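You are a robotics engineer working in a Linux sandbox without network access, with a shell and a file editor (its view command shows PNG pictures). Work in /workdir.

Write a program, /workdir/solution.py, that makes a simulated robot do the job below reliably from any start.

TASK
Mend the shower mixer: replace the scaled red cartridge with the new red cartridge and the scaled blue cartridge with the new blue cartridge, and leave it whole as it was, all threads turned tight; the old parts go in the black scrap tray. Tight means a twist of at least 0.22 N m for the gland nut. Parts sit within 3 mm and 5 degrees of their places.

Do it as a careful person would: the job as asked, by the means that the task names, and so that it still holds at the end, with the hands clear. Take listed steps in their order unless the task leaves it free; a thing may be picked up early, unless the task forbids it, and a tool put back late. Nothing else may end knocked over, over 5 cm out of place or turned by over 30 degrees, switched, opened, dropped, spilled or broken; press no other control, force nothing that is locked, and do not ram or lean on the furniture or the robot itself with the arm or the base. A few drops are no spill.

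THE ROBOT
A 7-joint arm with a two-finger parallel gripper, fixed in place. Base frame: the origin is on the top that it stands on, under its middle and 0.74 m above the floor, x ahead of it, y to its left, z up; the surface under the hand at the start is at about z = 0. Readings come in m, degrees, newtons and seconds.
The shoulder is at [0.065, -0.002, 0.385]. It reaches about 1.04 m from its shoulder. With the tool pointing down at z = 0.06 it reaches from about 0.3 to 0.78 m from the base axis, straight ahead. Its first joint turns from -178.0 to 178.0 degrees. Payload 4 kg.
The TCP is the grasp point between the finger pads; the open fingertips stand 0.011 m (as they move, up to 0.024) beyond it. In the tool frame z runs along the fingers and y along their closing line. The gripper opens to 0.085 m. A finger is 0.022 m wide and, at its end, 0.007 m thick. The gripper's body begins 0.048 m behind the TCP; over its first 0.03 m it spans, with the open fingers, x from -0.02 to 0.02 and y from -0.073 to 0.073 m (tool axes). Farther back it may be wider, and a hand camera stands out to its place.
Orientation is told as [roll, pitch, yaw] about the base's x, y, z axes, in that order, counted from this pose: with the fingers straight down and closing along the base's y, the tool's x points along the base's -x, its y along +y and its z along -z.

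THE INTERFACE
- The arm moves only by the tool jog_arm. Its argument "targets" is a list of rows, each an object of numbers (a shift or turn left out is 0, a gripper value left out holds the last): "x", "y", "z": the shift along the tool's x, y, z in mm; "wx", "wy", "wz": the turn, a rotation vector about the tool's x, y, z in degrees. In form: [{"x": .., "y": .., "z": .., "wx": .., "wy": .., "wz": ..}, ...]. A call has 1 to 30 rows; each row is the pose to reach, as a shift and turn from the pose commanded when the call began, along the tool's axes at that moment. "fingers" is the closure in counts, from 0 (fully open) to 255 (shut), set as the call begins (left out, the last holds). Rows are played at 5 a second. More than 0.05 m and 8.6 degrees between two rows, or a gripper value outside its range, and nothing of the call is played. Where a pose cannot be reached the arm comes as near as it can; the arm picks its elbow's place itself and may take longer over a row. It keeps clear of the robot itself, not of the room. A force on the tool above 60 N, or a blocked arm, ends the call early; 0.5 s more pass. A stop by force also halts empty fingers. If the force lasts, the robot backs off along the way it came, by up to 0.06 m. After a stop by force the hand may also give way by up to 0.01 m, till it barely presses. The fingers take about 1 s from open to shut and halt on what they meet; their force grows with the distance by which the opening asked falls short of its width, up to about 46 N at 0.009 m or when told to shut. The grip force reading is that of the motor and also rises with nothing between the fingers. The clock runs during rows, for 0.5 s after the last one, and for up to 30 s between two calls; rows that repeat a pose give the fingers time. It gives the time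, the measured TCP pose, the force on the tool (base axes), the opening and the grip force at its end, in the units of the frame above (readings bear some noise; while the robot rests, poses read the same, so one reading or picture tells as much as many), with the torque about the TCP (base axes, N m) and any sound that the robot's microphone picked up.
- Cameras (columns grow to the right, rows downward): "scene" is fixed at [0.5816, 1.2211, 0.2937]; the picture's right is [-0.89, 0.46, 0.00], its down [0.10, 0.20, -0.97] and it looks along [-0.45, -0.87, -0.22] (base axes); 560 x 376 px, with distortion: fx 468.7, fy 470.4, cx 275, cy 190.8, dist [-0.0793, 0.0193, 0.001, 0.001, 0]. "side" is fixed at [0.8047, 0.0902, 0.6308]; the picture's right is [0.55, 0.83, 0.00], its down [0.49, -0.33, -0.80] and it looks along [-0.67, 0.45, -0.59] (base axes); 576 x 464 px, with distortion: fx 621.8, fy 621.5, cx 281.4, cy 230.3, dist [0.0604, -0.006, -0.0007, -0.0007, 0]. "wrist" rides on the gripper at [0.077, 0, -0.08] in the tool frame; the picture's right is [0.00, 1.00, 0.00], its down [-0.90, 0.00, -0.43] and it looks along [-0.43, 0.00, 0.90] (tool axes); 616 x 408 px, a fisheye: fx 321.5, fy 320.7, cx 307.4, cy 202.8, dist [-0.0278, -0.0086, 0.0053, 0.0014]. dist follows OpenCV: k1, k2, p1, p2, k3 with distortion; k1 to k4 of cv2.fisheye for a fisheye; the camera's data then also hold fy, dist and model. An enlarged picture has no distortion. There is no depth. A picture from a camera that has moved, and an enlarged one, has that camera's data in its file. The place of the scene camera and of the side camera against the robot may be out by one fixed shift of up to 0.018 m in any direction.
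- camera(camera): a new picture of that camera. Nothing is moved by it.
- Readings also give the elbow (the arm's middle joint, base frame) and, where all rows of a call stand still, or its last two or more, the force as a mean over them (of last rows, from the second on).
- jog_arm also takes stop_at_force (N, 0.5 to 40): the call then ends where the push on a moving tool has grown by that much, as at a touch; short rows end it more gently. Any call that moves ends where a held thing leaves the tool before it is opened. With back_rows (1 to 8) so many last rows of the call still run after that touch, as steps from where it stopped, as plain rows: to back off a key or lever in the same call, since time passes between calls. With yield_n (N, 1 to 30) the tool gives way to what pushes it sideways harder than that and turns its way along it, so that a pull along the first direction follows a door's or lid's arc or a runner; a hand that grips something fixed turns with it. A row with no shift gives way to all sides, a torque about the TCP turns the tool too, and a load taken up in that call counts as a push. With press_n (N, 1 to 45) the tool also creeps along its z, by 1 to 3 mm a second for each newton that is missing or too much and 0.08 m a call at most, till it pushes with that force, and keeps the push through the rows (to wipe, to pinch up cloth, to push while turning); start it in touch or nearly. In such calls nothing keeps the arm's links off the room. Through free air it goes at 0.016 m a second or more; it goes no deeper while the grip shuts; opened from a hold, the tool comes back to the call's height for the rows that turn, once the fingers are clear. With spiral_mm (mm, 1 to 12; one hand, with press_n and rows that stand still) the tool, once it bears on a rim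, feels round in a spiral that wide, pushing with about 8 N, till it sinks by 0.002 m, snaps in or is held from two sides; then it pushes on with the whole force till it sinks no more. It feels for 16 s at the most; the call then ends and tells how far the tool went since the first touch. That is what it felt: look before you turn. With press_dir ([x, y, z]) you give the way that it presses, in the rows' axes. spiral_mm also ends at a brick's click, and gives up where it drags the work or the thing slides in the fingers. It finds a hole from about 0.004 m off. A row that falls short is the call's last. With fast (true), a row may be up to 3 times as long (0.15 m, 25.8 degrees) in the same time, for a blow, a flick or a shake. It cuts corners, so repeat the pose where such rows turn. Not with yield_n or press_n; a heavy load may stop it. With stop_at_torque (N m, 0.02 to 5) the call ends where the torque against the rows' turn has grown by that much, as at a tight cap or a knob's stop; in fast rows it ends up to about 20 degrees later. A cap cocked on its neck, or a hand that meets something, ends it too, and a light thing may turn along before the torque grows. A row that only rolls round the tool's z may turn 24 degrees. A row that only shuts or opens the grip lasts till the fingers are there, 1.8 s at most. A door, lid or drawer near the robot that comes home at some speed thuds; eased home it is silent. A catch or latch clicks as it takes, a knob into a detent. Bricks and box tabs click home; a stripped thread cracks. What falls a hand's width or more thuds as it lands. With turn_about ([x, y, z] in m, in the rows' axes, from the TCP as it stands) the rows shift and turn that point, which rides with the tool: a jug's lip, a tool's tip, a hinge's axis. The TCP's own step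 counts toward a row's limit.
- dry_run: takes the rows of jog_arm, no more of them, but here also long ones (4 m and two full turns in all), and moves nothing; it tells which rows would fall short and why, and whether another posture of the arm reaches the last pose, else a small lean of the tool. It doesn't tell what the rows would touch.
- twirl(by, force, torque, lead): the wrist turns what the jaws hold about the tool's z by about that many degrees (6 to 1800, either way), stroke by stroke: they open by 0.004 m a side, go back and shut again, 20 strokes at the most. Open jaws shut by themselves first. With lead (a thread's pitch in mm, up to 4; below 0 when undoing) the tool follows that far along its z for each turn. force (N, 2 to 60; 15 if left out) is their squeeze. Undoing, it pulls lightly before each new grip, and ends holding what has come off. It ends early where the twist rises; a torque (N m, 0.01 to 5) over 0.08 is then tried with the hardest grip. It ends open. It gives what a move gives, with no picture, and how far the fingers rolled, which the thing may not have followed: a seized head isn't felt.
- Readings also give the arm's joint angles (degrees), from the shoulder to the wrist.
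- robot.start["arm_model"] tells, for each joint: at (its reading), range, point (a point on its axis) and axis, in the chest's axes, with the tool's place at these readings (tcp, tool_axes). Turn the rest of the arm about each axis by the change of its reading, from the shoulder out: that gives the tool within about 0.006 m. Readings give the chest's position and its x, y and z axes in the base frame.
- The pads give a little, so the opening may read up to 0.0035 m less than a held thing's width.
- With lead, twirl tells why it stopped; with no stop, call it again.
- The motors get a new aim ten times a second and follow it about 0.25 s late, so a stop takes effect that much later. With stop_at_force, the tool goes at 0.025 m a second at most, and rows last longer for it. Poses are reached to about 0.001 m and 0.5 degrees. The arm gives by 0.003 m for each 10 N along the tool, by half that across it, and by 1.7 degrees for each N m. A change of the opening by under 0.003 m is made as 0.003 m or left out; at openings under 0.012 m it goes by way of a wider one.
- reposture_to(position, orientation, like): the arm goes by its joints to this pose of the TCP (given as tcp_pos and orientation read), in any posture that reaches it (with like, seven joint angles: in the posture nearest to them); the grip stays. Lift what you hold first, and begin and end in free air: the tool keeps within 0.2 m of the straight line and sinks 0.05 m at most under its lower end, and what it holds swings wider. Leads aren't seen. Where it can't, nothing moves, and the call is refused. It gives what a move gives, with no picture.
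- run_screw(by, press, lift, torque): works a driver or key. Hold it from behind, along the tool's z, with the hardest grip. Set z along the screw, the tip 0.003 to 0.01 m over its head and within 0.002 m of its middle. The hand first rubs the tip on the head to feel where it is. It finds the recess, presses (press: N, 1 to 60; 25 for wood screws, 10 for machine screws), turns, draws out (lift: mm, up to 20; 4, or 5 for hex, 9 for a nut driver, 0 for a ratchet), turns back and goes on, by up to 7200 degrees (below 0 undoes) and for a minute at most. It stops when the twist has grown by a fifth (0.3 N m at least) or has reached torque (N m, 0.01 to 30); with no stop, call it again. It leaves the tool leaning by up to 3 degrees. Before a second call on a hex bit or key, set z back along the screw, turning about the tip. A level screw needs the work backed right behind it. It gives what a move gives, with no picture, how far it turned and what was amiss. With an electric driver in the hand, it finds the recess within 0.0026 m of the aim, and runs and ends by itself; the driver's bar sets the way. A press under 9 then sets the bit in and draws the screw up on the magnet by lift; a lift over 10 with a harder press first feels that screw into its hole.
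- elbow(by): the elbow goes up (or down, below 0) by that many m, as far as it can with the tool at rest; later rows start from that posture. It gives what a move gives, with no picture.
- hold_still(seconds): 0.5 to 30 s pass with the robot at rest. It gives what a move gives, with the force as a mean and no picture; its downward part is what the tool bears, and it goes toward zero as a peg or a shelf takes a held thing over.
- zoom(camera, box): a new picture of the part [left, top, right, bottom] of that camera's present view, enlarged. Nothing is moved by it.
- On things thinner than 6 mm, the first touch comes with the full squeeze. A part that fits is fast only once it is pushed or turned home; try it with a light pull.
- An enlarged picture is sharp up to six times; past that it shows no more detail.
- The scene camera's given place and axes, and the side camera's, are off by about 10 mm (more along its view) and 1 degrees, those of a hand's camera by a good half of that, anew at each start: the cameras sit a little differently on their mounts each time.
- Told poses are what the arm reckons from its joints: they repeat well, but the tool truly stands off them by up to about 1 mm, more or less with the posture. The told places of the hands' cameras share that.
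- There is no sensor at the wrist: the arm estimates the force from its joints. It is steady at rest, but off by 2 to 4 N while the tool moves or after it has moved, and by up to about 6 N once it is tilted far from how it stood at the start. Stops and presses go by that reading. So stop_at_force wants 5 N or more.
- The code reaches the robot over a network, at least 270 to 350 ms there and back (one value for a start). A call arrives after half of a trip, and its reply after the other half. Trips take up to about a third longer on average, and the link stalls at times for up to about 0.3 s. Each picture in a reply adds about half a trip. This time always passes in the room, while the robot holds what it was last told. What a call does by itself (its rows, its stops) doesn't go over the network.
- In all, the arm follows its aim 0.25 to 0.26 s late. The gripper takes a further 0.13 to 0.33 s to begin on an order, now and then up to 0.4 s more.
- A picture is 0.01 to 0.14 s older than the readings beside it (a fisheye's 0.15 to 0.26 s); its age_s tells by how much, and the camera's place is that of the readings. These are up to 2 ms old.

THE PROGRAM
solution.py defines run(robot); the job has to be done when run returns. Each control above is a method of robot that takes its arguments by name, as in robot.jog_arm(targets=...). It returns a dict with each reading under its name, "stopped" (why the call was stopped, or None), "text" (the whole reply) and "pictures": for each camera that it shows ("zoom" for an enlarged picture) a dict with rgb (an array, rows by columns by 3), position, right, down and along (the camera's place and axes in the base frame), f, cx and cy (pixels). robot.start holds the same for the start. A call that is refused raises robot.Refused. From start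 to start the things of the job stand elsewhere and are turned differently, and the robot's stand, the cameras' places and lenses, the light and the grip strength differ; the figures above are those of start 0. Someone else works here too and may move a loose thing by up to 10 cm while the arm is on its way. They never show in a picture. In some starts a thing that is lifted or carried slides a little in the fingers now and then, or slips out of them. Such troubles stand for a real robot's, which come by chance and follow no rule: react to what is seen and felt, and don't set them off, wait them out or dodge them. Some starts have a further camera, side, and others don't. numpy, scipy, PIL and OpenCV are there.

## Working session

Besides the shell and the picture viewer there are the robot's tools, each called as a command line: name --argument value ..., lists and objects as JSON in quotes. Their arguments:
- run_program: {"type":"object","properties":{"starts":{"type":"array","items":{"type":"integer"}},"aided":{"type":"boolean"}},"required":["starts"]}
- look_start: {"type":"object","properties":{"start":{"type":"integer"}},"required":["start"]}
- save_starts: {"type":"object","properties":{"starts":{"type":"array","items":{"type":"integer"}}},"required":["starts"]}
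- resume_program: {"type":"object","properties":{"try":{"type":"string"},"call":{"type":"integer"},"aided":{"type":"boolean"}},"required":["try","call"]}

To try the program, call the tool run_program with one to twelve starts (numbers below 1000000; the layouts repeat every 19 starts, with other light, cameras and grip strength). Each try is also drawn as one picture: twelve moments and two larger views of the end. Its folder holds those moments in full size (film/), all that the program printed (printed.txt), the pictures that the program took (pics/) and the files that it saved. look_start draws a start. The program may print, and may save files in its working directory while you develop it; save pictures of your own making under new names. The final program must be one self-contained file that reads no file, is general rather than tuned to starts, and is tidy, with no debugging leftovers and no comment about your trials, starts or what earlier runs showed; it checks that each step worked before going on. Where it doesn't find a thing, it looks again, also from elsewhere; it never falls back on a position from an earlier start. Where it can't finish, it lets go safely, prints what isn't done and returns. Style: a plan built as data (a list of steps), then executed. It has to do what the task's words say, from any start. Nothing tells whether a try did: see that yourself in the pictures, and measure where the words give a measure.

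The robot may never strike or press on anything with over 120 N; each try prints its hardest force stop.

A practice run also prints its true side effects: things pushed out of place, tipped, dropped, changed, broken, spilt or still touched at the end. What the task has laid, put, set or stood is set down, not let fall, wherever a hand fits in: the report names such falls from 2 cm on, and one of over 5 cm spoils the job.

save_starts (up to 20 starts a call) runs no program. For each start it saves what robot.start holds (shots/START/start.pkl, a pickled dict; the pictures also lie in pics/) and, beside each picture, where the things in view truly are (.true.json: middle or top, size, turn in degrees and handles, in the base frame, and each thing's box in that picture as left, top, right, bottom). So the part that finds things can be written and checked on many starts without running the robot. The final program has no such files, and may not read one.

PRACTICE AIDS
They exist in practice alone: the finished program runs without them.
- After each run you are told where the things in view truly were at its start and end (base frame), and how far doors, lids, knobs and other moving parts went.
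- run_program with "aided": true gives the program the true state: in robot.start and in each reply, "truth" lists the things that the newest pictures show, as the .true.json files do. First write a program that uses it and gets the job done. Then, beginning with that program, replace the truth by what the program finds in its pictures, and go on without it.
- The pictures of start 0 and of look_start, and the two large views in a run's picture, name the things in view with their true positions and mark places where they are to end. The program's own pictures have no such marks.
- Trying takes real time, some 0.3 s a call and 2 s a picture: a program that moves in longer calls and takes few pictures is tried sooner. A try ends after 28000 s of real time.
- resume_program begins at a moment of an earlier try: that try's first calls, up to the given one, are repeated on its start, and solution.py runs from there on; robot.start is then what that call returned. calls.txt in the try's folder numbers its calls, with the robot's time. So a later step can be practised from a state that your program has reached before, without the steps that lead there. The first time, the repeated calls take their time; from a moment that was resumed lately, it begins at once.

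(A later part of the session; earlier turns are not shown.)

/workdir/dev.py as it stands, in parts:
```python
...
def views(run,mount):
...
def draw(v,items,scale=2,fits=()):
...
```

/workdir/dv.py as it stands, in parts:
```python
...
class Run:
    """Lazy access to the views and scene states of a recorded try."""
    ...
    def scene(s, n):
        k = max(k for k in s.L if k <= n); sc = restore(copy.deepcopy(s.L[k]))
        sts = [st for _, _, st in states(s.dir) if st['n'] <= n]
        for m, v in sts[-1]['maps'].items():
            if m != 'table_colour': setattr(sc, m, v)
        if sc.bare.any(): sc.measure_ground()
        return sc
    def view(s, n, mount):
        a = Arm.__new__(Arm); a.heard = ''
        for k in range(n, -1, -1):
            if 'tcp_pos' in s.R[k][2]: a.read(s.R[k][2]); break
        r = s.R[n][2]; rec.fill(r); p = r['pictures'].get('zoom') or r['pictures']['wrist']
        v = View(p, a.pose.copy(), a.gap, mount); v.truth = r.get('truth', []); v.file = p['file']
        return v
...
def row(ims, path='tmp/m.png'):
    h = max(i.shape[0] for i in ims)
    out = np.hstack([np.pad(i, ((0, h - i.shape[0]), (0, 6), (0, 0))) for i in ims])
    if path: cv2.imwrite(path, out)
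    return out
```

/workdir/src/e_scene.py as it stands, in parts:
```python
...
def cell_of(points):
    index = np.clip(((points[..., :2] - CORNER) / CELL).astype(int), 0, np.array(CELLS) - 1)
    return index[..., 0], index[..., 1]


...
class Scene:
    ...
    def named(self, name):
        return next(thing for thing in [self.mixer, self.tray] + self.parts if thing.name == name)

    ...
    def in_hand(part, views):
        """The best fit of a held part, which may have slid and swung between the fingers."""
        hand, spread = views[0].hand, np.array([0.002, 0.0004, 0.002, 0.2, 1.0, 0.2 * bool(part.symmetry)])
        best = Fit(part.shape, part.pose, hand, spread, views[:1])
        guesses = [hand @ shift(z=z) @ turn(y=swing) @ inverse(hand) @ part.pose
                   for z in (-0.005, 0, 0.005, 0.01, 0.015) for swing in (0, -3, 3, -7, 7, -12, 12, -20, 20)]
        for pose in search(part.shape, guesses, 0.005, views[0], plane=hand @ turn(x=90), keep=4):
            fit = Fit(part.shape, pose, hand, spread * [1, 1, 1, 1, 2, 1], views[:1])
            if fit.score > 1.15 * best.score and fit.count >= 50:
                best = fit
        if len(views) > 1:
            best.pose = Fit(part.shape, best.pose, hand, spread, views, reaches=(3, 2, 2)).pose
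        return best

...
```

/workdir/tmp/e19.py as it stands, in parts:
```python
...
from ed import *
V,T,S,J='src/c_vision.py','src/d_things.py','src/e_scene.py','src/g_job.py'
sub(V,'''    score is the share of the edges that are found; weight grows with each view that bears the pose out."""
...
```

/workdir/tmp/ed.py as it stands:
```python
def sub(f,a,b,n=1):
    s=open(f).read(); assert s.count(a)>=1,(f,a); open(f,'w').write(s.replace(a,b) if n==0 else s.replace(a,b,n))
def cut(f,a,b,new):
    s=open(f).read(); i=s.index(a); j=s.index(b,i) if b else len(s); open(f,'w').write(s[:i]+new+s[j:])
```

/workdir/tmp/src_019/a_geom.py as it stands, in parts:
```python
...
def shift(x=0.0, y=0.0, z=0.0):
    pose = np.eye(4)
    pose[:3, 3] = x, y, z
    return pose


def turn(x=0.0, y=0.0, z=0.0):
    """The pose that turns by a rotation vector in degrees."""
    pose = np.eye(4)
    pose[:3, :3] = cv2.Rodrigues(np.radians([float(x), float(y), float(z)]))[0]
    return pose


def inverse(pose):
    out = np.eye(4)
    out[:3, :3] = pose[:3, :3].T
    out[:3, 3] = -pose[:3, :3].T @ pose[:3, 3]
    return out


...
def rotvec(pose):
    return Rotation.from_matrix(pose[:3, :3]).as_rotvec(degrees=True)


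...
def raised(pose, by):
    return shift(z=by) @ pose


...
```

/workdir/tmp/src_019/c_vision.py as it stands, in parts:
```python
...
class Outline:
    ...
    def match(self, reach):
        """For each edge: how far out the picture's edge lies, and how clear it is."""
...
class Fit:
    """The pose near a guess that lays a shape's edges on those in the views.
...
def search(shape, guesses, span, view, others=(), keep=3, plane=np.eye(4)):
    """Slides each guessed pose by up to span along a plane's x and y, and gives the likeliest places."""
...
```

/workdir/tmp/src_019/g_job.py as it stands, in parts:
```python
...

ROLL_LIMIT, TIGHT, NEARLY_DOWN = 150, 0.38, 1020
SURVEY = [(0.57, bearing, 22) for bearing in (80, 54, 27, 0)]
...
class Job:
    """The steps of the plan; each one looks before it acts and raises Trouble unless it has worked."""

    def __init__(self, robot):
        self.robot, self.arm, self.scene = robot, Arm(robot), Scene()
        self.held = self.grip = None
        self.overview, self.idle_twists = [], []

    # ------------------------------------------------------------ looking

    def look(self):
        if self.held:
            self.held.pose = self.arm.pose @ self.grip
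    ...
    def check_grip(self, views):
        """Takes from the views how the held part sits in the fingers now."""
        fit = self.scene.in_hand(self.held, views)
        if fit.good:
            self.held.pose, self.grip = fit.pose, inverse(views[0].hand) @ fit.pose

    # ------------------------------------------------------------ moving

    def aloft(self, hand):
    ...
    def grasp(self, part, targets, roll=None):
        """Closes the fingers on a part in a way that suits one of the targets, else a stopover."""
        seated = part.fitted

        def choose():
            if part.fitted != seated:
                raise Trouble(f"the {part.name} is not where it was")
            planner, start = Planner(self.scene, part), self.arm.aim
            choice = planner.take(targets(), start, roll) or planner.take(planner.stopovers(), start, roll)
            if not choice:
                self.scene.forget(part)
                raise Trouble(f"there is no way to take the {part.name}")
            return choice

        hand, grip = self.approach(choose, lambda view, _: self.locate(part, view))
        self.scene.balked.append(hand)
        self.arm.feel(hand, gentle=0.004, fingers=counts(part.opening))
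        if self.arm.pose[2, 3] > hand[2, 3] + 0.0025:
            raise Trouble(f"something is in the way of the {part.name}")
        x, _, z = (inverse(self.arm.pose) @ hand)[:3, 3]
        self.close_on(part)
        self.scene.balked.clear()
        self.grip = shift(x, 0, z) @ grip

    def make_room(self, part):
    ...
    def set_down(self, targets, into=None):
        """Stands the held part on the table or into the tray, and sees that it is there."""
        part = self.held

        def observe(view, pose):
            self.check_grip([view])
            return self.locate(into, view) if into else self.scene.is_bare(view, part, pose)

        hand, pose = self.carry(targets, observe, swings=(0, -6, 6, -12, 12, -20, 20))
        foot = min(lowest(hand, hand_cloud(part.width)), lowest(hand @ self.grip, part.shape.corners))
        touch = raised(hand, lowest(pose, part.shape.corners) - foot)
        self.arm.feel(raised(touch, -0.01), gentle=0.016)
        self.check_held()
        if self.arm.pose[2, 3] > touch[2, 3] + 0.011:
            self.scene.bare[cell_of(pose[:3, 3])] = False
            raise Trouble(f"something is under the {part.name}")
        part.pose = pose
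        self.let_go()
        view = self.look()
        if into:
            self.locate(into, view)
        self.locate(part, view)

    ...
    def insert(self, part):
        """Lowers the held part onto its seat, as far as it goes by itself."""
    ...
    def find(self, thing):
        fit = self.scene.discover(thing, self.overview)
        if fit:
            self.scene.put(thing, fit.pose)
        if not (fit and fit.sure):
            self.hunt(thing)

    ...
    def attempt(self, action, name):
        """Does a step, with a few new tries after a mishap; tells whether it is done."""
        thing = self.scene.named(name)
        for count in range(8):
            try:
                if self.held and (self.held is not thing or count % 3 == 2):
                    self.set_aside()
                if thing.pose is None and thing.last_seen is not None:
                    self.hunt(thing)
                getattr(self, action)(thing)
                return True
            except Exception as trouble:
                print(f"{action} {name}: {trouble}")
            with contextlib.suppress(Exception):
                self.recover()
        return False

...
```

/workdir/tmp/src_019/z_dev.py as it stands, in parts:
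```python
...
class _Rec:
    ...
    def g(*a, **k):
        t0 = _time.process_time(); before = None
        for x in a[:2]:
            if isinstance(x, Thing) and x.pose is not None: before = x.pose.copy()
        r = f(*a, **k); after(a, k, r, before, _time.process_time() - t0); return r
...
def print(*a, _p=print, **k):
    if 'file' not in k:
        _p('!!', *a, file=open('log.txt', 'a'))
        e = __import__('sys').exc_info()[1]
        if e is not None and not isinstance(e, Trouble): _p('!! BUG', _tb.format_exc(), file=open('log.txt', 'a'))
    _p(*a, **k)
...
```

View /workdir/runs/019_start612/film.png

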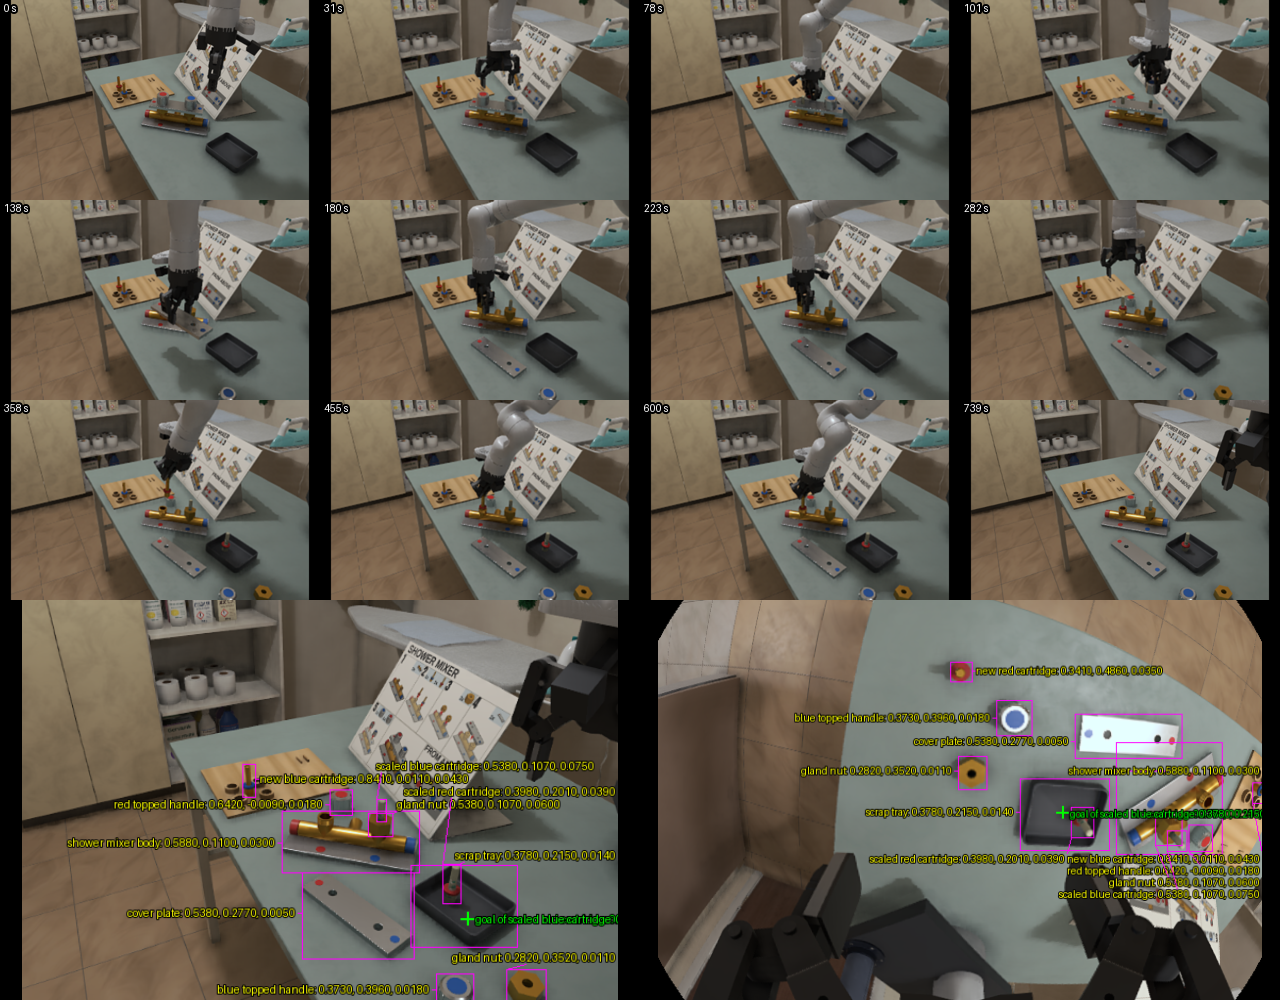

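```bash
cd /workdir && cat > tmp/p3.py <<'E'
import sys; sys.path.insert(0,'.')
from dv import *
r=Run('019_start612'); ims=[]
for n in (121,122,140):
    sc=r.scene(n); p=sc.named('new red cartridge'); v=r.view(n,sc.mount)
    im=draw(v,[p],2 if n!=122 else 1); print(n,im.shape)
    if n!=122: im=im[250:,350:900]
    ims.append(im)
row(ims)
E
timeout 500 python3 -u tmp/p3.py; tail -22 runs/019_start612/log.txt | cut -c1-200; grep -h 'in_hand' runs/01[79]_*/log.txt | awk '{for(i=1;i<=NF;i++) if($i ~ /^s[01]\./){s=substr($i,2); if (s<0.5) print}}' | cut -c1-170 | head -40
```

```text
121 (816, 1232, 3)
122 (616, 616, 3)
140 (816, 1232, 3)
  feel #189 [639.4, 112.6, 126.6] -> False p[639.3, 112.5, 126.4] roll-67 lean30.0 F[0.1, -2.9, 0.2] Tz0.28 gap0.0117
  feel #190 [639.4, 112.6, 95.6] -> True p[640.2, 112.6, 122.0] roll-67 lean30.0 F[0.2, -1.6, 1.9] Tz0.13 gap0.0117
  SPIRAL t: 655.5 tcp_pos: [0.6405, 0.1129, 0.1218] orientation: [0.1, 29.9, 137.2] force: [-2.5, -2.9, 8.1] mean force: [-0.81, -1.87, 8.31] torque: [0.42, 0.33, 0.13] finger_gap: 0.0117 grasp_force:
  feel #192 [640.5, 112.9, 95.6] -> True p[640.5, 112.9, 121.7] roll-67 lean29.9 F[-0.2, -2.4, 1.3] Tz0.1 gap0.0117
  SPIRAL t: 674.5 tcp_pos: [0.6402, 0.1132, 0.1216] orientation: [0.3, 30.2, 137.1] force: [-0.6, -2.6, 10.3] mean force: [-2.23, -1.91, 8.13] torque: [0.1, 0.62, -0.04] finger_gap: 0.0117 grasp_force
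  feel #194 [640.2, 113.2, 95.6] -> True p[640.1, 113.2, 121.5] roll-67 lean30.3 F[-0.2, -1.2, 1.2] Tz0.07 gap0.0117
!! fit new red cartridge: the new red cartridge does not go on
  feel #196 [640.2, 113.2, 207.3] -> False p[640.4, 114.9, 207.4] roll-67 lean29.9 F[0.1, -2.1, -1.5] Tz-0.04 gap0.0117
  feel #197 [640.2, 113.2, 207.3] -> False p[640.3, 114.8, 207.2] roll-67 lean29.9 F[0.1, -2.3, -1.5] Tz-0.03 gap0.0117
  look #199 t687.4 p[276.0, 435.0, 209.0] roll-96 lean30
    in_hand #199 new red cartridge: s0.29 w-0.01 n33 [275.6, 435.5, 146.5] y1.3 t0.4 d[0.4, -0.2, -0.1] r[0.0, 0.0, -0.0]  cpu0
    bare True [282.5, 442.5, 0.0] y0.0 t0.0
  feel #201 [283.1, 442.3, 52.2] -> True p[283.1, 441.9, 81.4] roll-96 lean30.0 F[-0.2, -1.4, 0.5] Tz0.17 gap0.0117
  feel #203 [283.1, 442.3, 207.2] -> False p[283.0, 442.1, 206.9] roll-97 lean30.1 F[-0.6, 0.0, 0.2] Tz-0.13 gap0.0117
  look #205 t705.6 p[343.0, 487.0, 207.0] roll-91 lean30
    in_hand #205 new red cartridge: s0.27 w-0.02 n33 [342.7, 487.0, 144.6] y-0.3 t0.3 d[-0.1, 0.0, -0.3] r[0.1, 0.4, -0.0]  cpu0
    bare True [342.5, 487.5, 0.0] y0.0 t0.0
  feel #206 [343.1, 487.3, 52.2] -> True p[343.3, 487.4, 81.5] roll-91 lean30.1 F[-0.8, -2.1, 2.8] Tz0.19 gap0.0117
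  feel #208 [343.1, 487.3, 207.2] -> False p[343.2, 487.5, 207.5] roll-91 lean30.1 F[-0.7, -1.0, -1.3] Tz0.03 gap0.0117
  feel #209 [343.1, 487.3, 20.0] -> True p[343.1, 487.5, 81.5] roll-91 lean30.1 F[-1.9, -0.9, 1.9] Tz0.25 gap0.0117
!! Not done: fit new red cartridge; fit red gland nut; tighten red gland nut; remove blue gland nut; scrap scaled blue cartridge; fit new blue cartridge; fit blue gland nut; tighten blue gland nut; fi
END 738.4 2798
    in_hand #110 scaled red cartridge: s0.27 w-0.02 n39 [389.4, 752.4, 145.7] y90.0 t1.2 d[0.5, 1.1, 0.8] r[0.8, -0.5, -0.0]  cpu0
    in_hand #122 new red cartridge: s0.29 w-0.01 n33 [619.7, 130.3, 145.9] y-26.8 t0.5 d[0.6, -0.5, -0.1] r[-0.2, -0.3, 0.0]  cpu0
    in_hand #134 new red cartridge: s0.24 w-0.04 n32 [618.7, 131.5, 144.7] y-28.0 t0.5 d[0.0, 0.1, -0.7] r[-0.0, -0.0, -0.0]  cpu0
    in_hand #140 new red cartridge: s0.19 w-0.06 n34 [507.5, 202.4, 145.2] y-44.8 t0.2 d[0.0, -0.1, -0.0] r[0.0, 0.0, 0.0]  cpu0
    in_hand #146 new red cartridge: s0.25 w-0.03 n33 [619.5, 129.9, 145.2] y-27.1 t0.0 d[-0.0, 0.0, 0.3] r[-0.0, -0.0, 0.0]  cpu0
    in_hand #158 new red cartridge: s0.35 w0.03 n34 [619.6, 129.5, 144.8] y-26.0 t0.3 d[-0.1, -0.0, 0.4] r[0.0, -0.0, 0.0]  cpu0
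    in_hand #169 new red cartridge: s0.33 w0.02 n34 [670.9, 217.6, 144.6] y-14.0 t0.2 d[0.2, -0.1, -0.1] r[-0.0, 0.0, -0.0]  cpu0
    in_hand #175 new red cartridge: s0.36 w0.03 n34 [619.8, 130.0, 145.4] y-26.6 t0.1 d[0.2, -0.2, 0.2] r[-0.0, -0.0, -0.0]  cpu0
    in_hand #187 new red cartridge: s0.25 w-0.03 n33 [618.2, 130.0, 144.6] y-27.9 t0.3 d[-0.1, -0.0, -0.2] r[-0.1, -0.1, 0.0]  cpu0
    in_hand #199 new red cartridge: s0.29 w-0.01 n33 [275.6, 435.5, 146.5] y1.3 t0.4 d[0.4, -0.2, -0.1] r[0.0, 0.0, -0.0]  cpu0
    in_hand #205 new red cartridge: s0.27 w-0.02 n33 [342.7, 487.0, 144.6] y-0.3 t0.3 d[-0.1, 0.0, -0.3] r[0.1, 0.4, -0.0]  cpu0
```

View /workdir/tmp/m.png

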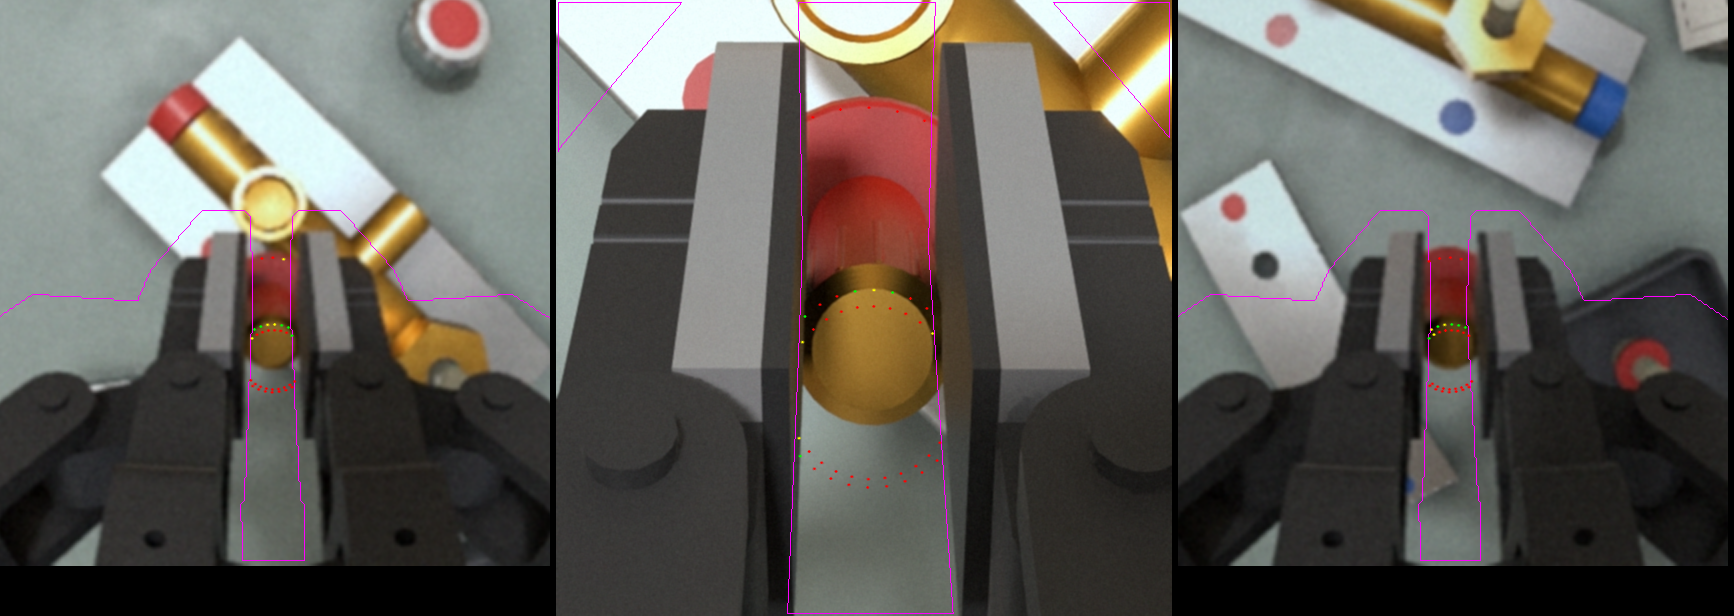

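```bash
cd /workdir && python3 - <<'E'
import re,glob,ast
import numpy as np
tot=0
for f in sorted(glob.glob('runs/0*/log.txt')):
    for l in open(f):
        m=re.match(r'\s+in_hand #(\d+) (.*?): s([\d.]+) w\S+ n(\d+) .* d(\[.*?\]) r(\[.*?\])',l)
        if m:
            tot+=1
            d=np.array(ast.literal_eval(m.group(5))); r=np.array(ast.literal_eval(m.group(6)))
            if (np.linalg.norm(d)>4 or float(m.group(3))<.5) and '612' not in f and f>'runs/012': print(f.split('/')[1],m.group(1),m.group(2),m.group(3),m.group(4),d,r, l[l.find('err'):].strip() if 'err' in l else '')
print(tot)
E
grep -n -A4 'in_hand #110 scaled red' runs/01[79]_*/log.txt | cut -c1-220
```

```text
016_start300 147 cover plate 0.84 123 [-2.6  2.4 -4.6] [-2.5 -2.5 -0. ] err [-0.6, 0.3, 0.0] cpu1
016_start306 62 blue handle 0.53 42 [-4.   2.6  3.8] [-1.3 -2.2 -0. ] err [-5.8, 3.6, -0.1] cpu0
016_start306 397 new blue cartridge 0.29 49 [ 3.2  1.9 -0.1] [ 0.1 -0.1  0. ] err [1.0, -3.2, -4.3] cpu0
016_start310 102 red gland nut 0.84 104 [1.3 2.9 3. ] [ 6.3 -1.6  0. ] err [0.1, -0.9, 0.6] cpu0
017_start404 224 new blue cartridge 0.77 58 [-0.2 -1.5 -4.6] [-0.5  0.1  0. ] 
017_start405 110 scaled red cartridge 0.27 39 [0.5 1.1 0.8] [ 0.8 -0.5 -0. ] 
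017_start410 84 red gland nut 0.85 107 [ 0.1  0.9 -4.4] [3.6 3.5 0. ] 
017_start412 83 red gland nut 0.79 107 [ 1.5 -0.  -5.1] [ 0.1  0.3 -0. ] 
018_start412 418 red handle 0.53 85 [ 4.6 -2.5  1.9] [ -9.3 -16.   -0. ] err [-2.1, 0.7, 0.0] cpu0
018_start412 459 red handle 0.89 162 [-4.6  2.8  0.3] [5.4 9.4 0. ] err [-0.1, 0.5, 0.1] cpu0
597
runs/017_start405/log.txt:101:    in_hand #110 scaled red cartridge: s0.27 w-0.02 n39 [389.4, 752.4, 145.7] y90.0 t1.2 d[0.5, 1.1, 0.8] r[0.8, -0.5, -0.0]  cpu0
runs/017_start405/log.txt-102-    track #110 scrap tray: s0.82 w0.49 n88 [389.6, 771.5, -0.2] y85.1 t0.0 d[-0.6, -4.7, 2.0] r[0.0, 0.0, -0.3]  cpu0
runs/017_start405/log.txt-103-  feel #113 [387.3, 746.3, 55.2] -> True p[387.4, 746.1, 70.4] roll-7 lean20.1 F[0.9, 0.7, 1.9] Tz-0.14 gap0.0115
runs/017_start405/log.txt-104-  look #117 t334.8 p[388.0, 746.0, 173.0] roll-7 lean20
runs/017_start405/log.txt-105-    track #117 scrap tray: s0.75 w0.45 n120 [390.2, 778.5, 0.0] y85.1 t0.0 d[0.6, 6.9, 0.2] r[-0.0, 0.0, 0.1]  cpu0
```

```bash
cd /workdir && cat > tmp/e20.py <<'E'
import sys; sys.path.insert(0,'tmp')
from ed import *
S,J='src/e_scene.py','src/g_job.py'
cut(S,'''        best = Fit(part.shape, part.pose, hand, spread, views[:1])''','''        if len(views) > 1:
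            best.pose''','''        best = believed = Fit(part.shape, part.pose, hand, spread, views[:1])
        guesses = [hand @ shift(z=z) @ turn(y=swing) @ inverse(hand) @ part.pose
                   for z in (-0.005, 0, 0.005, 0.01, 0.015) for swing in (0, -3, 3, -7, 7, -12, 12, -20, 20)]
        poses = search(part.shape, guesses, 0.005, views[0], plane=hand @ turn(x=90), keep=4)
        if not believed.sure:
            poses += [raised(part.pose, -slide) for slide in np.arange(0.003, 0.031, 0.003)]
        for pose in poses:
            fit = Fit(part.shape, pose, hand, spread * [1, 1, 1, 1, 2, 1], views[:1])
            if fit.score > 1.15 * best.score and (fit.count >= 50 or fit.sure and not believed.good):
                best = fit
''')
E
python3 tmp/e20.py; cat > tmp/p4.py <<'E'
import sys; sys.path.insert(0,'.')
from dv import *
for name,part,ns in (('019_start612','new red cartridge',[(121,122),(133,134),(140,),(145,146),(157,158),(169,),(199,),(205,)]),('017_start405','scaled red cartridge',[(110,)]),('016_start306','new blue cartridge',[(396,397),(397,)])):
    r=Run(name)
    for n in ns:
        try:
            sc=r.scene(n[0]); p=sc.named(part); vs=[r.view(k,sc.mount) for k in n]
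        except Exception as e: print(n,e); continue
        f=sc.in_hand(p,vs); print(name,n,round(f.score,2),f.count,np.round((f.pose-p.pose)[:3,3]*1000,1),np.round(rotvec(f.pose@inverse(p.pose)),1))
        if '612' in name and n[0] in (121,140):
            hand=vs[0].hand; spread=np.array([0.002, 0.0004, 0.002, 0.2, 2.0, 0])
            for s in np.arange(0,.031,.003):
                f=Fit(p.shape,raised(p.pose,-s),hand,spread,vs[:1]); g=Fit(p.shape,raised(p.pose,-s),hand,spread,vs)
                print('    ',round(s,3),round(f.score,2),f.count,np.round((f.pose-p.pose)[:3,3]*1000,1),'|',round(g.score,2),g.count,np.round((g.pose-p.pose)[:3,3]*1000,1))
E
timeout 500 python3 -u tmp/p4.py
```

```text
019_start612 (121, 122) 0.67 35 [  0.3  -0.2 -10.4] [ 0.3  0.4 -0. ]
     0.0 0.31 33 [ 1.2 -1.1 -0. ] | 0.23 76 [ 1.1 -1.  -0.1]
     0.003 0.3 33 [ 0.9 -0.8 -2.8] | 0.22 76 [ 0.5 -0.5 -3. ]
     0.006 0.42 33 [ 0.7 -0.7 -5.9] | 0.28 79 [ 0.3 -0.2 -5.6]
     0.009 0.4 34 [ 0.5 -0.4 -9. ] | 0.28 80 [ 0.  -0.1 -8.8]
     0.012 0.64 36 [  0.3  -0.3 -11.8] | 0.38 89 [ -0.   -0.2 -13.4]
     0.015 0.65 37 [  0.2  -0.1 -14.9] | 0.49 93 [ -0.2  -0.2 -13.5]
     0.018 0.61 39 [  0.2  -0.1 -17.1] | 0.33 105 [ -0.3  -0.1 -18.5]
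     0.021 0.6 40 [  0.1  -0.1 -20.8] | 0.29 108 [ -0.3   0.1 -21.1]
     0.024 0.58 42 [ -0.   -0.  -23.6] | 0.28 112 [ -0.4  -0.1 -23.5]
     0.027 0.58 43 [ -0.1  -0.  -26. ] | 0.24 117 [ -0.5  -0.1 -26.1]
     0.03 0.2 47 [ -0.5   0.5 -29.7] | 0.21 122 [ -0.3  -0.1 -29.6]
019_start612 (133, 134) 0.66 35 [  1.7  -1.9 -11.3] [-1.2 -1.2 -0. ]
019_start612 (140,) 0.66 36 [  1.2  -2.  -10.5] [-1.1 -0.6  0. ]
     0.0 0.3 33 [ 1.7 -2.9  0.3] | 0.3 33 [ 1.7 -2.9  0.3]
     0.003 0.34 33 [ 1.5 -2.5 -2.8] | 0.34 33 [ 1.5 -2.5 -2.8]
     0.006 0.41 33 [ 1.5 -2.4 -5.7] | 0.41 33 [ 1.5 -2.4 -5.7]
     0.009 0.69 34 [ 1.1 -2.  -9. ] | 0.69 34 [ 1.1 -2.  -9. ]
     0.012 0.72 35 [  1.2  -1.9 -11.9] | 0.72 35 [  1.2  -1.9 -11.9]
     0.015 0.67 36 [  1.   -1.9 -14.5] | 0.67 36 [  1.   -1.9 -14.5]
     0.018 0.64 36 [  1.   -1.8 -16.5] | 0.64 36 [  1.   -1.8 -16.5]
     0.021 0.66 38 [  1.  -2. -20.] | 0.66 38 [  1.  -2. -20.]
     0.024 0.4 38 [  0.9  -1.6 -23.2] | 0.4 38 [  0.9  -1.6 -23.2]
     0.027 0.2 41 [  0.6  -1.  -26.8] | 0.2 41 [  0.6  -1.  -26.8]
     0.03 0.21 42 [  0.3  -0.7 -30. ] | 0.21 42 [  0.3  -0.7 -30. ]
019_start612 (145, 146) 0.67 36 [  1.6  -1.3 -12. ] [-0.9 -1.   0. ]
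019_start612 (157, 158) 0.61 35 [ -0.8   0.7 -12.1] [ 0.5  0.5 -0. ]
019_start612 (169,) 0.65 36 [ -0.9   0.6 -10.1] [0.8 1.4 0. ]
019_start612 (199,) 0.7 35 [-0.6  0.2 -7.9] [0.3 1.3 0. ]
019_start612 (205,) 0.64 35 [ -1.1   0.2 -11.6] [ 0.2  0.7 -0. ]
017_start405 (110,) 0.59 39 [ 0.3  0.7 -5.3] [ 0.7 -0.4  0. ]
(396, 397) 'wrist'
016_start306 (397,) 0.28 50 [-0.  -0.  -6.1] [-0.2  0.3 -0. ]
```

```bash
cd /workdir && cp tmp/src_019/e_scene.py src/e_scene.py && cat > tmp/e21.py <<'E'
import sys; sys.path.insert(0,'tmp')
from ed import *
S,J='src/e_scene.py','src/g_job.py'
sub(J,'''    """The steps of the plan; each one looks before it acts and raises Trouble unless it has worked."""
''','''    """The steps of the plan; each one looks before it acts and raises Trouble unless it has worked.

    grip is the held part's pose in the hand; it is in doubt once a look or a touch has not borne it out."""
''')
sub(J,'''        self.held = self.grip = None
''','''        self.held, self.grip, self.grip_in_doubt = None, None, False
''')
sub(J,'''            self.held.pose, self.grip = fit.pose, inverse(views[0].hand) @ fit.pose
''','''            self.held.pose, self.grip = fit.pose, inverse(views[0].hand) @ fit.pose
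        else:
            self.grip_in_doubt = True
''')
sub(J,'''        self.grip = shift(x, 0, z) @ grip
''','''        self.grip, self.grip_in_doubt = shift(x, 0, z) @ grip, False
''')
sub(J,'''        if self.arm.pose[2, 3] > touch[2, 3] + 0.011:
            self.scene.bare[cell_of(pose[:3, 3])] = False
''','''        if self.arm.pose[2, 3] > touch[2, 3] + (LONGEST_SLIDE if self.grip_in_doubt else 0.011):
            self.scene.bare[cell_of(pose[:3, 3])], self.grip_in_doubt = False, True
''')
sub(J,"ROLL_LIMIT, TIGHT, NEARLY_DOWN = 150, 0.38, 1020","ROLL_LIMIT, TIGHT, NEARLY_DOWN, LONGEST_SLIDE = 150, 0.38, 1020, 0.035")
sub(J,"(self.held is not thing or count % 3 == 2):","(self.held is not thing or self.grip_in_doubt or count % 3 == 2):")
E
python3 tmp/e21.py; for s in 609 611 621 623; do echo "=== $s"; grep -B7 -A12 '^!! [rf]' runs/019_start$s/log.txt | cut -c1-190; done | head -150
```

```text
=== 609
  look #19 t59.3 p[554.0, 419.0, 169.0] roll61 lean0
    track #19 mixer: s0.82 w0.52 n561 [556.6, 468.4, -0.0] y86.5 t0.1 d[-0.3, -0.2, -0.3] r[0.0, 0.1, 0.0]  cpu0
    settle #19 red handle: s0.83 w0.53 n218 [553.6, 418.6, 83.1] y86.5 t0.1 d[-0.0, 0.1, 0.2] r[0.0, -0.0, -0.0]  cpu0
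  feel #20 [553.6, 418.6, 110.1] -> False p[553.4, 418.5, 110.5] roll61 lean0.1 F[-0.6, 0.3, 2.0] Tz0.16 gap0.0584
    heard pop
  feel #22 [553.6, 418.6, 172.4] -> False p[553.8, 418.0, 172.5] roll61 lean0.1 F[-1.0, 0.0, 1.3] Tz-0.15 gap0.0413
    heard thud
!! remove red handle: the load slipped
  feel #24 [336.4, 472.8, 171.9] -> False p[336.4, 472.8, 171.8] roll57 lean0.1 F[-0.9, 2.2, 1.4] Tz-0.18 gap0.0
  look #26 t76.6 p[336.0, 472.0, 200.0] roll110 lean0
  look #29 t81.8 p[337.0, 472.0, 200.0] roll0 lean0
  look #32 t88.2 p[336.0, 473.0, 201.0] roll-110 lean0
    settle #32 red handle: s0.20 w0.02 n105 [552.4, 418.2, 110.0] y86.8 t0.1   cpu0
    pin_down #32 red handle: s0.75 w1.34 n588 [470.6, 424.3, 21.1] y165.2 t90.0   cpu26
  look #34 t117.4 p[471.0, 424.0, 200.0] roll-110 lean0
  look #37 t123.3 p[470.0, 424.0, 200.0] roll-0 lean0
  look #40 t129.6 p[470.0, 425.0, 200.0] roll110 lean0
    settle #40 red handle: s0.06 w-0.30 n646 [555.1, 417.4, 109.9] y86.6 t0.1   cpu0
    pin_down #40 red handle: s0.65 w1.02 n504 [470.6, 424.7, 20.6] y165.3 t90.0   cpu20
  EXAMINED red handle s0.65 w1.02 n504 [470.6, 424.7, 20.6] y165.3 t90.0 []
--
  look #71 t230.7 p[328.0, 622.0, 169.0] roll54 lean0
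    track #71 blue handle: s0.65 w0.35 n218 [328.1, 622.7, 0.2] y105.0 t0.0 d[0.6, 0.2, 0.2] r[-0.0, -0.0, -0.0]  cpu0
== remove cover plate #71 t230.7 real910
  look #73 t234.3 p[557.0, 468.0, 167.0] roll43 lean0
    track #73 mixer: s0.74 w0.44 n610 [556.5, 468.7, 0.4] y86.6 t0.0 d[-0.2, 0.2, 0.0] r[-0.0, 0.0, 0.1]  cpu0
    settle #73 cover plate: s0.78 w0.48 n220 [556.5, 468.7, 71.4] y86.6 t0.0 d[0.0, -0.0, 0.1] r[-0.0, -0.0, 0.0]  cpu0
  feel #74 [556.5, 468.7, 93.4] -> False p[555.4, 468.2, 93.4] roll43 lean0.2 F[-0.4, 1.3, 0.1] Tz0.07 gap0.0719
!! remove cover plate: the load slipped
  feel #78 [556.4, 468.8, 168.5] -> False p[556.5, 468.7, 168.6] roll43 lean0.3 F[-0.1, 1.8, -0.4] Tz-0.12 gap0.0
  look #80 t251.4 p[556.0, 469.0, 249.0] roll110 lean0
  look #83 t256.9 p[557.0, 470.0, 250.0] roll-0 lean0
  look #86 t262.5 p[557.0, 469.0, 250.0] roll-110 lean0
    settle #86 cover plate: s0.82 w1.56 n836 [557.5, 467.2, 71.3] y86.6 t0.0   cpu0
    pin_down #86 cover plate: s0.82 w1.56 n836 [557.5, 467.2, 71.3] y86.6 t0.0   cpu7
  EXAMINED cover plate s0.82 w1.56 n836 [557.5, 467.2, 71.3] y86.6 t0.0 []
  look #88 t274.5 p[557.0, 467.0, 168.0] roll43 lean0
    track #88 mixer: s0.72 w0.42 n592 [556.7, 468.9, 0.8] y86.6 t0.0 d[0.2, 0.2, 0.4] r[0.0, -0.0, -0.0]  cpu0
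    settle #88 cover plate: s0.75 w0.45 n212 [557.7, 467.3, 71.8] y86.6 t0.1 d[0.0, 0.0, 0.1] r[-0.0, 0.0, 0.0]  cpu0
  feel #89 [557.7, 467.3, 93.8] -> False p[557.4, 467.3, 93.5] roll43 lean0.0 F[-0.2, 1.7, 1.6] Tz-0.01 gap0.0723
  feel #91 [557.7, 467.3, 168.5] -> False p[557.7, 467.0, 169.0] roll43 lean0.0 F[-0.8, 0.9, 0.4] Tz0.03 gap0.0561
=== 611
  look #44 t120.9 p[373.0, 607.0, 168.0] roll-48 lean0
    track #44 blue handle: s0.82 w0.52 n218 [373.0, 608.1, 0.3] y75.0 t0.0 d[0.5, 0.6, 0.3] r[0.0, 0.0, 0.0]  cpu0
== remove cover plate #44 t120.9 real540
  look #46 t124.0 p[233.0, 524.0, 168.0] roll8 lean0
    track #46 mixer: s0.77 w0.47 n572 [232.1, 523.6, 0.1] y79.8 t0.1 d[-0.0, -0.1, -0.1] r[0.0, -0.0, 0.0]  cpu0
    settle #46 cover plate: s0.80 w0.50 n221 [232.2, 523.6, 71.2] y79.8 t0.1 d[0.0, -0.0, 0.1] r[-0.0, 0.0, 0.0]  cpu0
  feel #47 [232.2, 523.6, 93.2] -> False p[232.0, 523.3, 92.8] roll8 lean0.1 F[1.3, 0.6, 0.7] Tz0.03 gap0.0724
!! remove cover plate: the load slipped
  feel #51 [232.0, 523.4, 168.6] -> False p[232.4, 523.7, 169.1] roll8 lean0.1 F[1.6, 0.5, 0.5] Tz-0.05 gap0.0
  look #53 t141.3 p[232.0, 524.0, 250.0] roll-110 lean0
  look #56 t146.5 p[232.0, 524.0, 250.0] roll0 lean0
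  look #59 t152.4 p[232.0, 524.0, 250.0] roll110 lean0
    settle #59 cover plate: s0.78 w1.44 n799 [233.2, 523.4, 71.0] y79.4 t0.0   cpu0
    pin_down #59 cover plate: s0.78 w1.44 n799 [233.2, 523.4, 71.0] y79.4 t0.0   cpu14
  EXAMINED cover plate s0.78 w1.44 n799 [233.2, 523.4, 71.0] y79.4 t0.0 []
  look #61 t170.2 p[233.0, 523.0, 168.0] roll8 lean0
    track #61 mixer: s0.74 w0.44 n563 [232.2, 523.4, 0.2] y79.7 t0.0 d[0.1, -0.2, 0.1] r[-0.0, -0.0, -0.1]  cpu0
    settle #61 cover plate: s0.77 w0.47 n221 [233.2, 523.2, 71.2] y79.3 t0.0 d[-0.1, -0.0, 0.1] r[-0.0, 0.0, -0.0]  cpu0
  feel #62 [233.2, 523.2, 93.2] -> False p[232.9, 523.0, 92.9] roll8 lean0.1 F[0.3, 1.0, -0.2] Tz0.13 gap0.0724
  feel #64 [233.2, 523.2, 168.5] -> False p[233.1, 523.5, 168.8] roll8 lean0.1 F[-0.7, 0.5, -1.0] Tz0.02 gap0.056
--
  look #314 t863.0 p[232.0, 524.0, 169.0] roll8 lean0
    track #314 mixer: s0.76 w0.46 n572 [232.2, 524.1, 0.4] y79.3 t0.1 d[-0.0, 0.6, 0.1] r[-0.0, -0.2, -0.0]  cpu0
    settle #314 cover plate: s0.77 w0.47 n221 [232.0, 524.1, 71.3] y79.4 t0.1 d[-0.1, 0.0, -0.1] r[-0.0, 0.0, 0.0]  cpu0
== fit red handle #314 t863.0 real3310
  look #316 t866.6 p[104.0, 368.0, 169.0] roll7 lean0
    track #316 red handle: s0.84 w0.54 n218 [102.6, 368.1, 0.5] y90.0 t0.0 d[-0.3, -0.2, -0.2] r[-0.0, 0.0, -0.0]  cpu0
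  feel #318 [102.6, 368.1, 27.5] -> False p[103.2, 367.1, 27.3] roll7 lean0.1 F[1.1, 1.8, 0.6] Tz0.16 gap0.058
!! fit red handle: the fingers missed the red handle
  feel #321 [102.6, 368.1, 168.5] -> False p[103.3, 367.5, 168.8] roll7 lean0.0 F[1.0, 1.2, 0.4] Tz0.12 gap0.0
  look #323 t887.0 p[103.0, 368.0, 169.0] roll-23 lean0
    track #323 red handle: s0.12 w-0.10 n220 [93.1, 360.1, 0.0] y90.0 t0.0 d[-9.5, -8.0, -0.5] r[0.0, 0.0, 0.0]  cpu0
  look #325 t891.3 p[103.0, 368.0, 330.0] roll-110 lean0
  look #328 t896.9 p[102.0, 368.0, 330.0] roll-0 lean0
  look #331 t902.6 p[103.0, 368.0, 330.0] roll110 lean0
    settle #331 red handle: s0.10 w-0.30 n619 [225.3, 475.2, 82.6] y79.5 t0.1   cpu0
    pin_down #331 red handle: s0.76 w1.37 n656 [66.3, 311.5, -0.4] y0.0 t0.0   cpu29
  EXAMINED red handle s0.76 w1.37 n656 [66.3, 311.5, -0.4] y0.0 t0.0 []
  look #333 t935.8 p[67.0, 312.0, 169.0] roll2 lean0
    track #333 red handle: s0.89 w0.59 n218 [66.1, 311.2, 0.4] y-0.0 t0.0 d[-0.2, -0.4, 0.8] r[0.0, 0.0, -0.0]  cpu0
  feel #334 [66.1, 311.2, 27.4] -> False p[66.4, 311.3, 27.3] roll1 lean0.2 F[1.7, 0.1, 1.3] Tz0.22 gap0.058
=== 621
    track #30 red handle: s0.73 w0.43 n218 [433.3, 292.3, 0.3] y75.0 t0.0 d[0.8, -0.2, 0.3] r[-0.0, -0.0, 0.0]  cpu0
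== remove blue handle #30 t88.3 real366
  look #32 t92.1 p[458.0, 539.0, 168.0] roll-4 lean0
    track #32 mixer: s0.82 w0.52 n730 [450.4, 489.9, 0.2] y79.7 t0.1 d[0.0, -0.4, 0.3] r[-0.1, 0.1, 0.0]  cpu0
    settle #32 blue handle: s0.79 w0.49 n218 [459.6, 539.1, 83.3] y79.7 t0.1 d[0.1, 0.1, 0.1] r[0.0, 0.0, -0.0]  cpu0
  feel #33 [459.7, 539.1, 110.3] -> False p[460.6, 538.9, 110.4] roll-3 lean0.1 F[-0.7, -0.1, -0.2] Tz0.23 gap0.058
    heard pop
!! remove blue handle: the load slipped
  feel #36 [460.5, 539.9, 170.6] -> False p[460.4, 539.8, 170.4] roll-3 lean0.2 F[-0.8, 0.1, -0.9] Tz-0.1 gap0.0
  look #39 t109.5 p[460.0, 539.0, 200.0] roll-110 lean0
  look #42 t115.3 p[460.0, 540.0, 200.0] roll-0 lean0
  look #45 t121.2 p[460.0, 539.0, 200.0] roll110 lean0
    settle #45 blue handle: s0.78 w1.44 n654 [459.5, 538.8, 83.9] y79.9 t0.1   cpu0
    pin_down #45 blue handle: s0.78 w1.44 n654 [459.5, 538.8, 83.9] y79.9 t0.1   cpu15
  EXAMINED blue handle s0.78 w1.44 n654 [459.5, 538.8, 83.9] y79.9 t0.1 []
  look #47 t140.1 p[459.0, 539.0, 168.0] roll57 lean0
    track #47 mixer: s0.83 w0.53 n705 [450.5, 489.9, 0.3] y79.8 t0.0 d[0.1, 0.1, 0.5] r[-0.0, -0.1, -0.1]  cpu0
    settle #47 blue handle: s0.83 w0.53 n218 [459.6, 539.0, 84.5] y79.8 t0.0 d[0.0, 0.1, 0.1] r[-0.0, -0.0, 0.0]  cpu0
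  feel #48 [459.6, 539.0, 111.5] -> False p[459.2, 539.3, 111.0] roll56 lean0.1 F[-1.0, -1.0, -1.4] Tz-0.18 gap0.058
  feel #50 [459.6, 539.0, 171.5] -> False p[459.3, 539.3, 171.5] roll56 lean0.2 F[-0.5, -0.9, -0.4] Tz-0.06 gap0.0418
=== 623
  look #118 t327.8 p[276.0, 435.0, 169.0] roll-5 lean1
    track #118 mixer: s0.78 w0.48 n745 [289.0, 482.8, -0.3] y73.9 t0.1 d[0.0, 0.2, -0.4] r[0.0, 0.0, 0.0]  cpu0
    settle #118 new red cartridge: s0.67 w0.37 n139 [275.2, 434.9, 39.6] y28.9 t0.1 d[0.1, 0.1, -0.0] r[-0.0, -0.0, -0.0]  cpu0
== fit red gland nut #118 t327.8 real1362
  look #120 t331.4 p[523.0, 458.0, 166.0] roll16 lean1
    track #120 red gland nut: s0.72 w0.42 n153 [523.1, 457.2, 0.1] y88.7 t0.0 d[0.1, -0.1, -0.0] r[-0.0, 0.0, -1.2]  cpu0
  feel #122 [523.1, 457.2, 25.1] -> False p[522.1, 456.7, 24.8] roll14 lean0.1 F[0.0, 0.8, 1.1] Tz0.17 gap0.0551
!! fit red gland nut: the fingers missed the red gland nut
  feel #125 [523.1, 457.2, 168.5] -> False p[522.0, 457.5, 169.4] roll14 lean0.1 F[-2.2, 1.7, -2.1] Tz0.02 gap0.0
  look #127 t352.7 p[523.0, 457.0, 169.0] roll-46 lean0
    track #127 red gland nut: s0.16 w-0.10 n153 [509.6, 458.7, -0.0] y88.5 t0.0 d[-13.5, 1.5, -0.1] r[0.0, -0.0, -0.2]  cpu0
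  look #129 t355.7 p[523.0, 457.0, 200.0] roll-110 lean0
  look #131 t359.0 p[523.0, 457.0, 200.0] roll0 lean0
  look #134 t365.1 p[523.0, 457.0, 200.0] roll110 lean0
    settle #134 red gland nut: s0.34 w0.04 n151 [272.9, 435.6, 49.0] y98.5 t0.0   cpu1
    pin_down #134 red gland nut: s0.79 w1.48 n448 [552.8, 389.4, 0.2] y151.3 t0.0   cpu11
  EXAMINED red gland nut s0.79 w1.48 n448 [552.8, 389.4, 0.2] y151.3 t0.0 []
  look #137 t382.6 p[553.0, 389.0, 169.0] roll-37 lean0
    track #137 red gland nut: s0.78 w0.48 n153 [552.5, 389.2, 0.4] y152.2 t0.0 d[-0.3, -0.3, 0.1] r[0.0, 0.0, 1.0]  cpu0
  feel #138 [552.5, 389.2, 25.4] -> False p[552.6, 389.0, 25.4] roll-36 lean0.0 F[0.9, -0.6, -0.5] Tz0.05 gap0.0551
```

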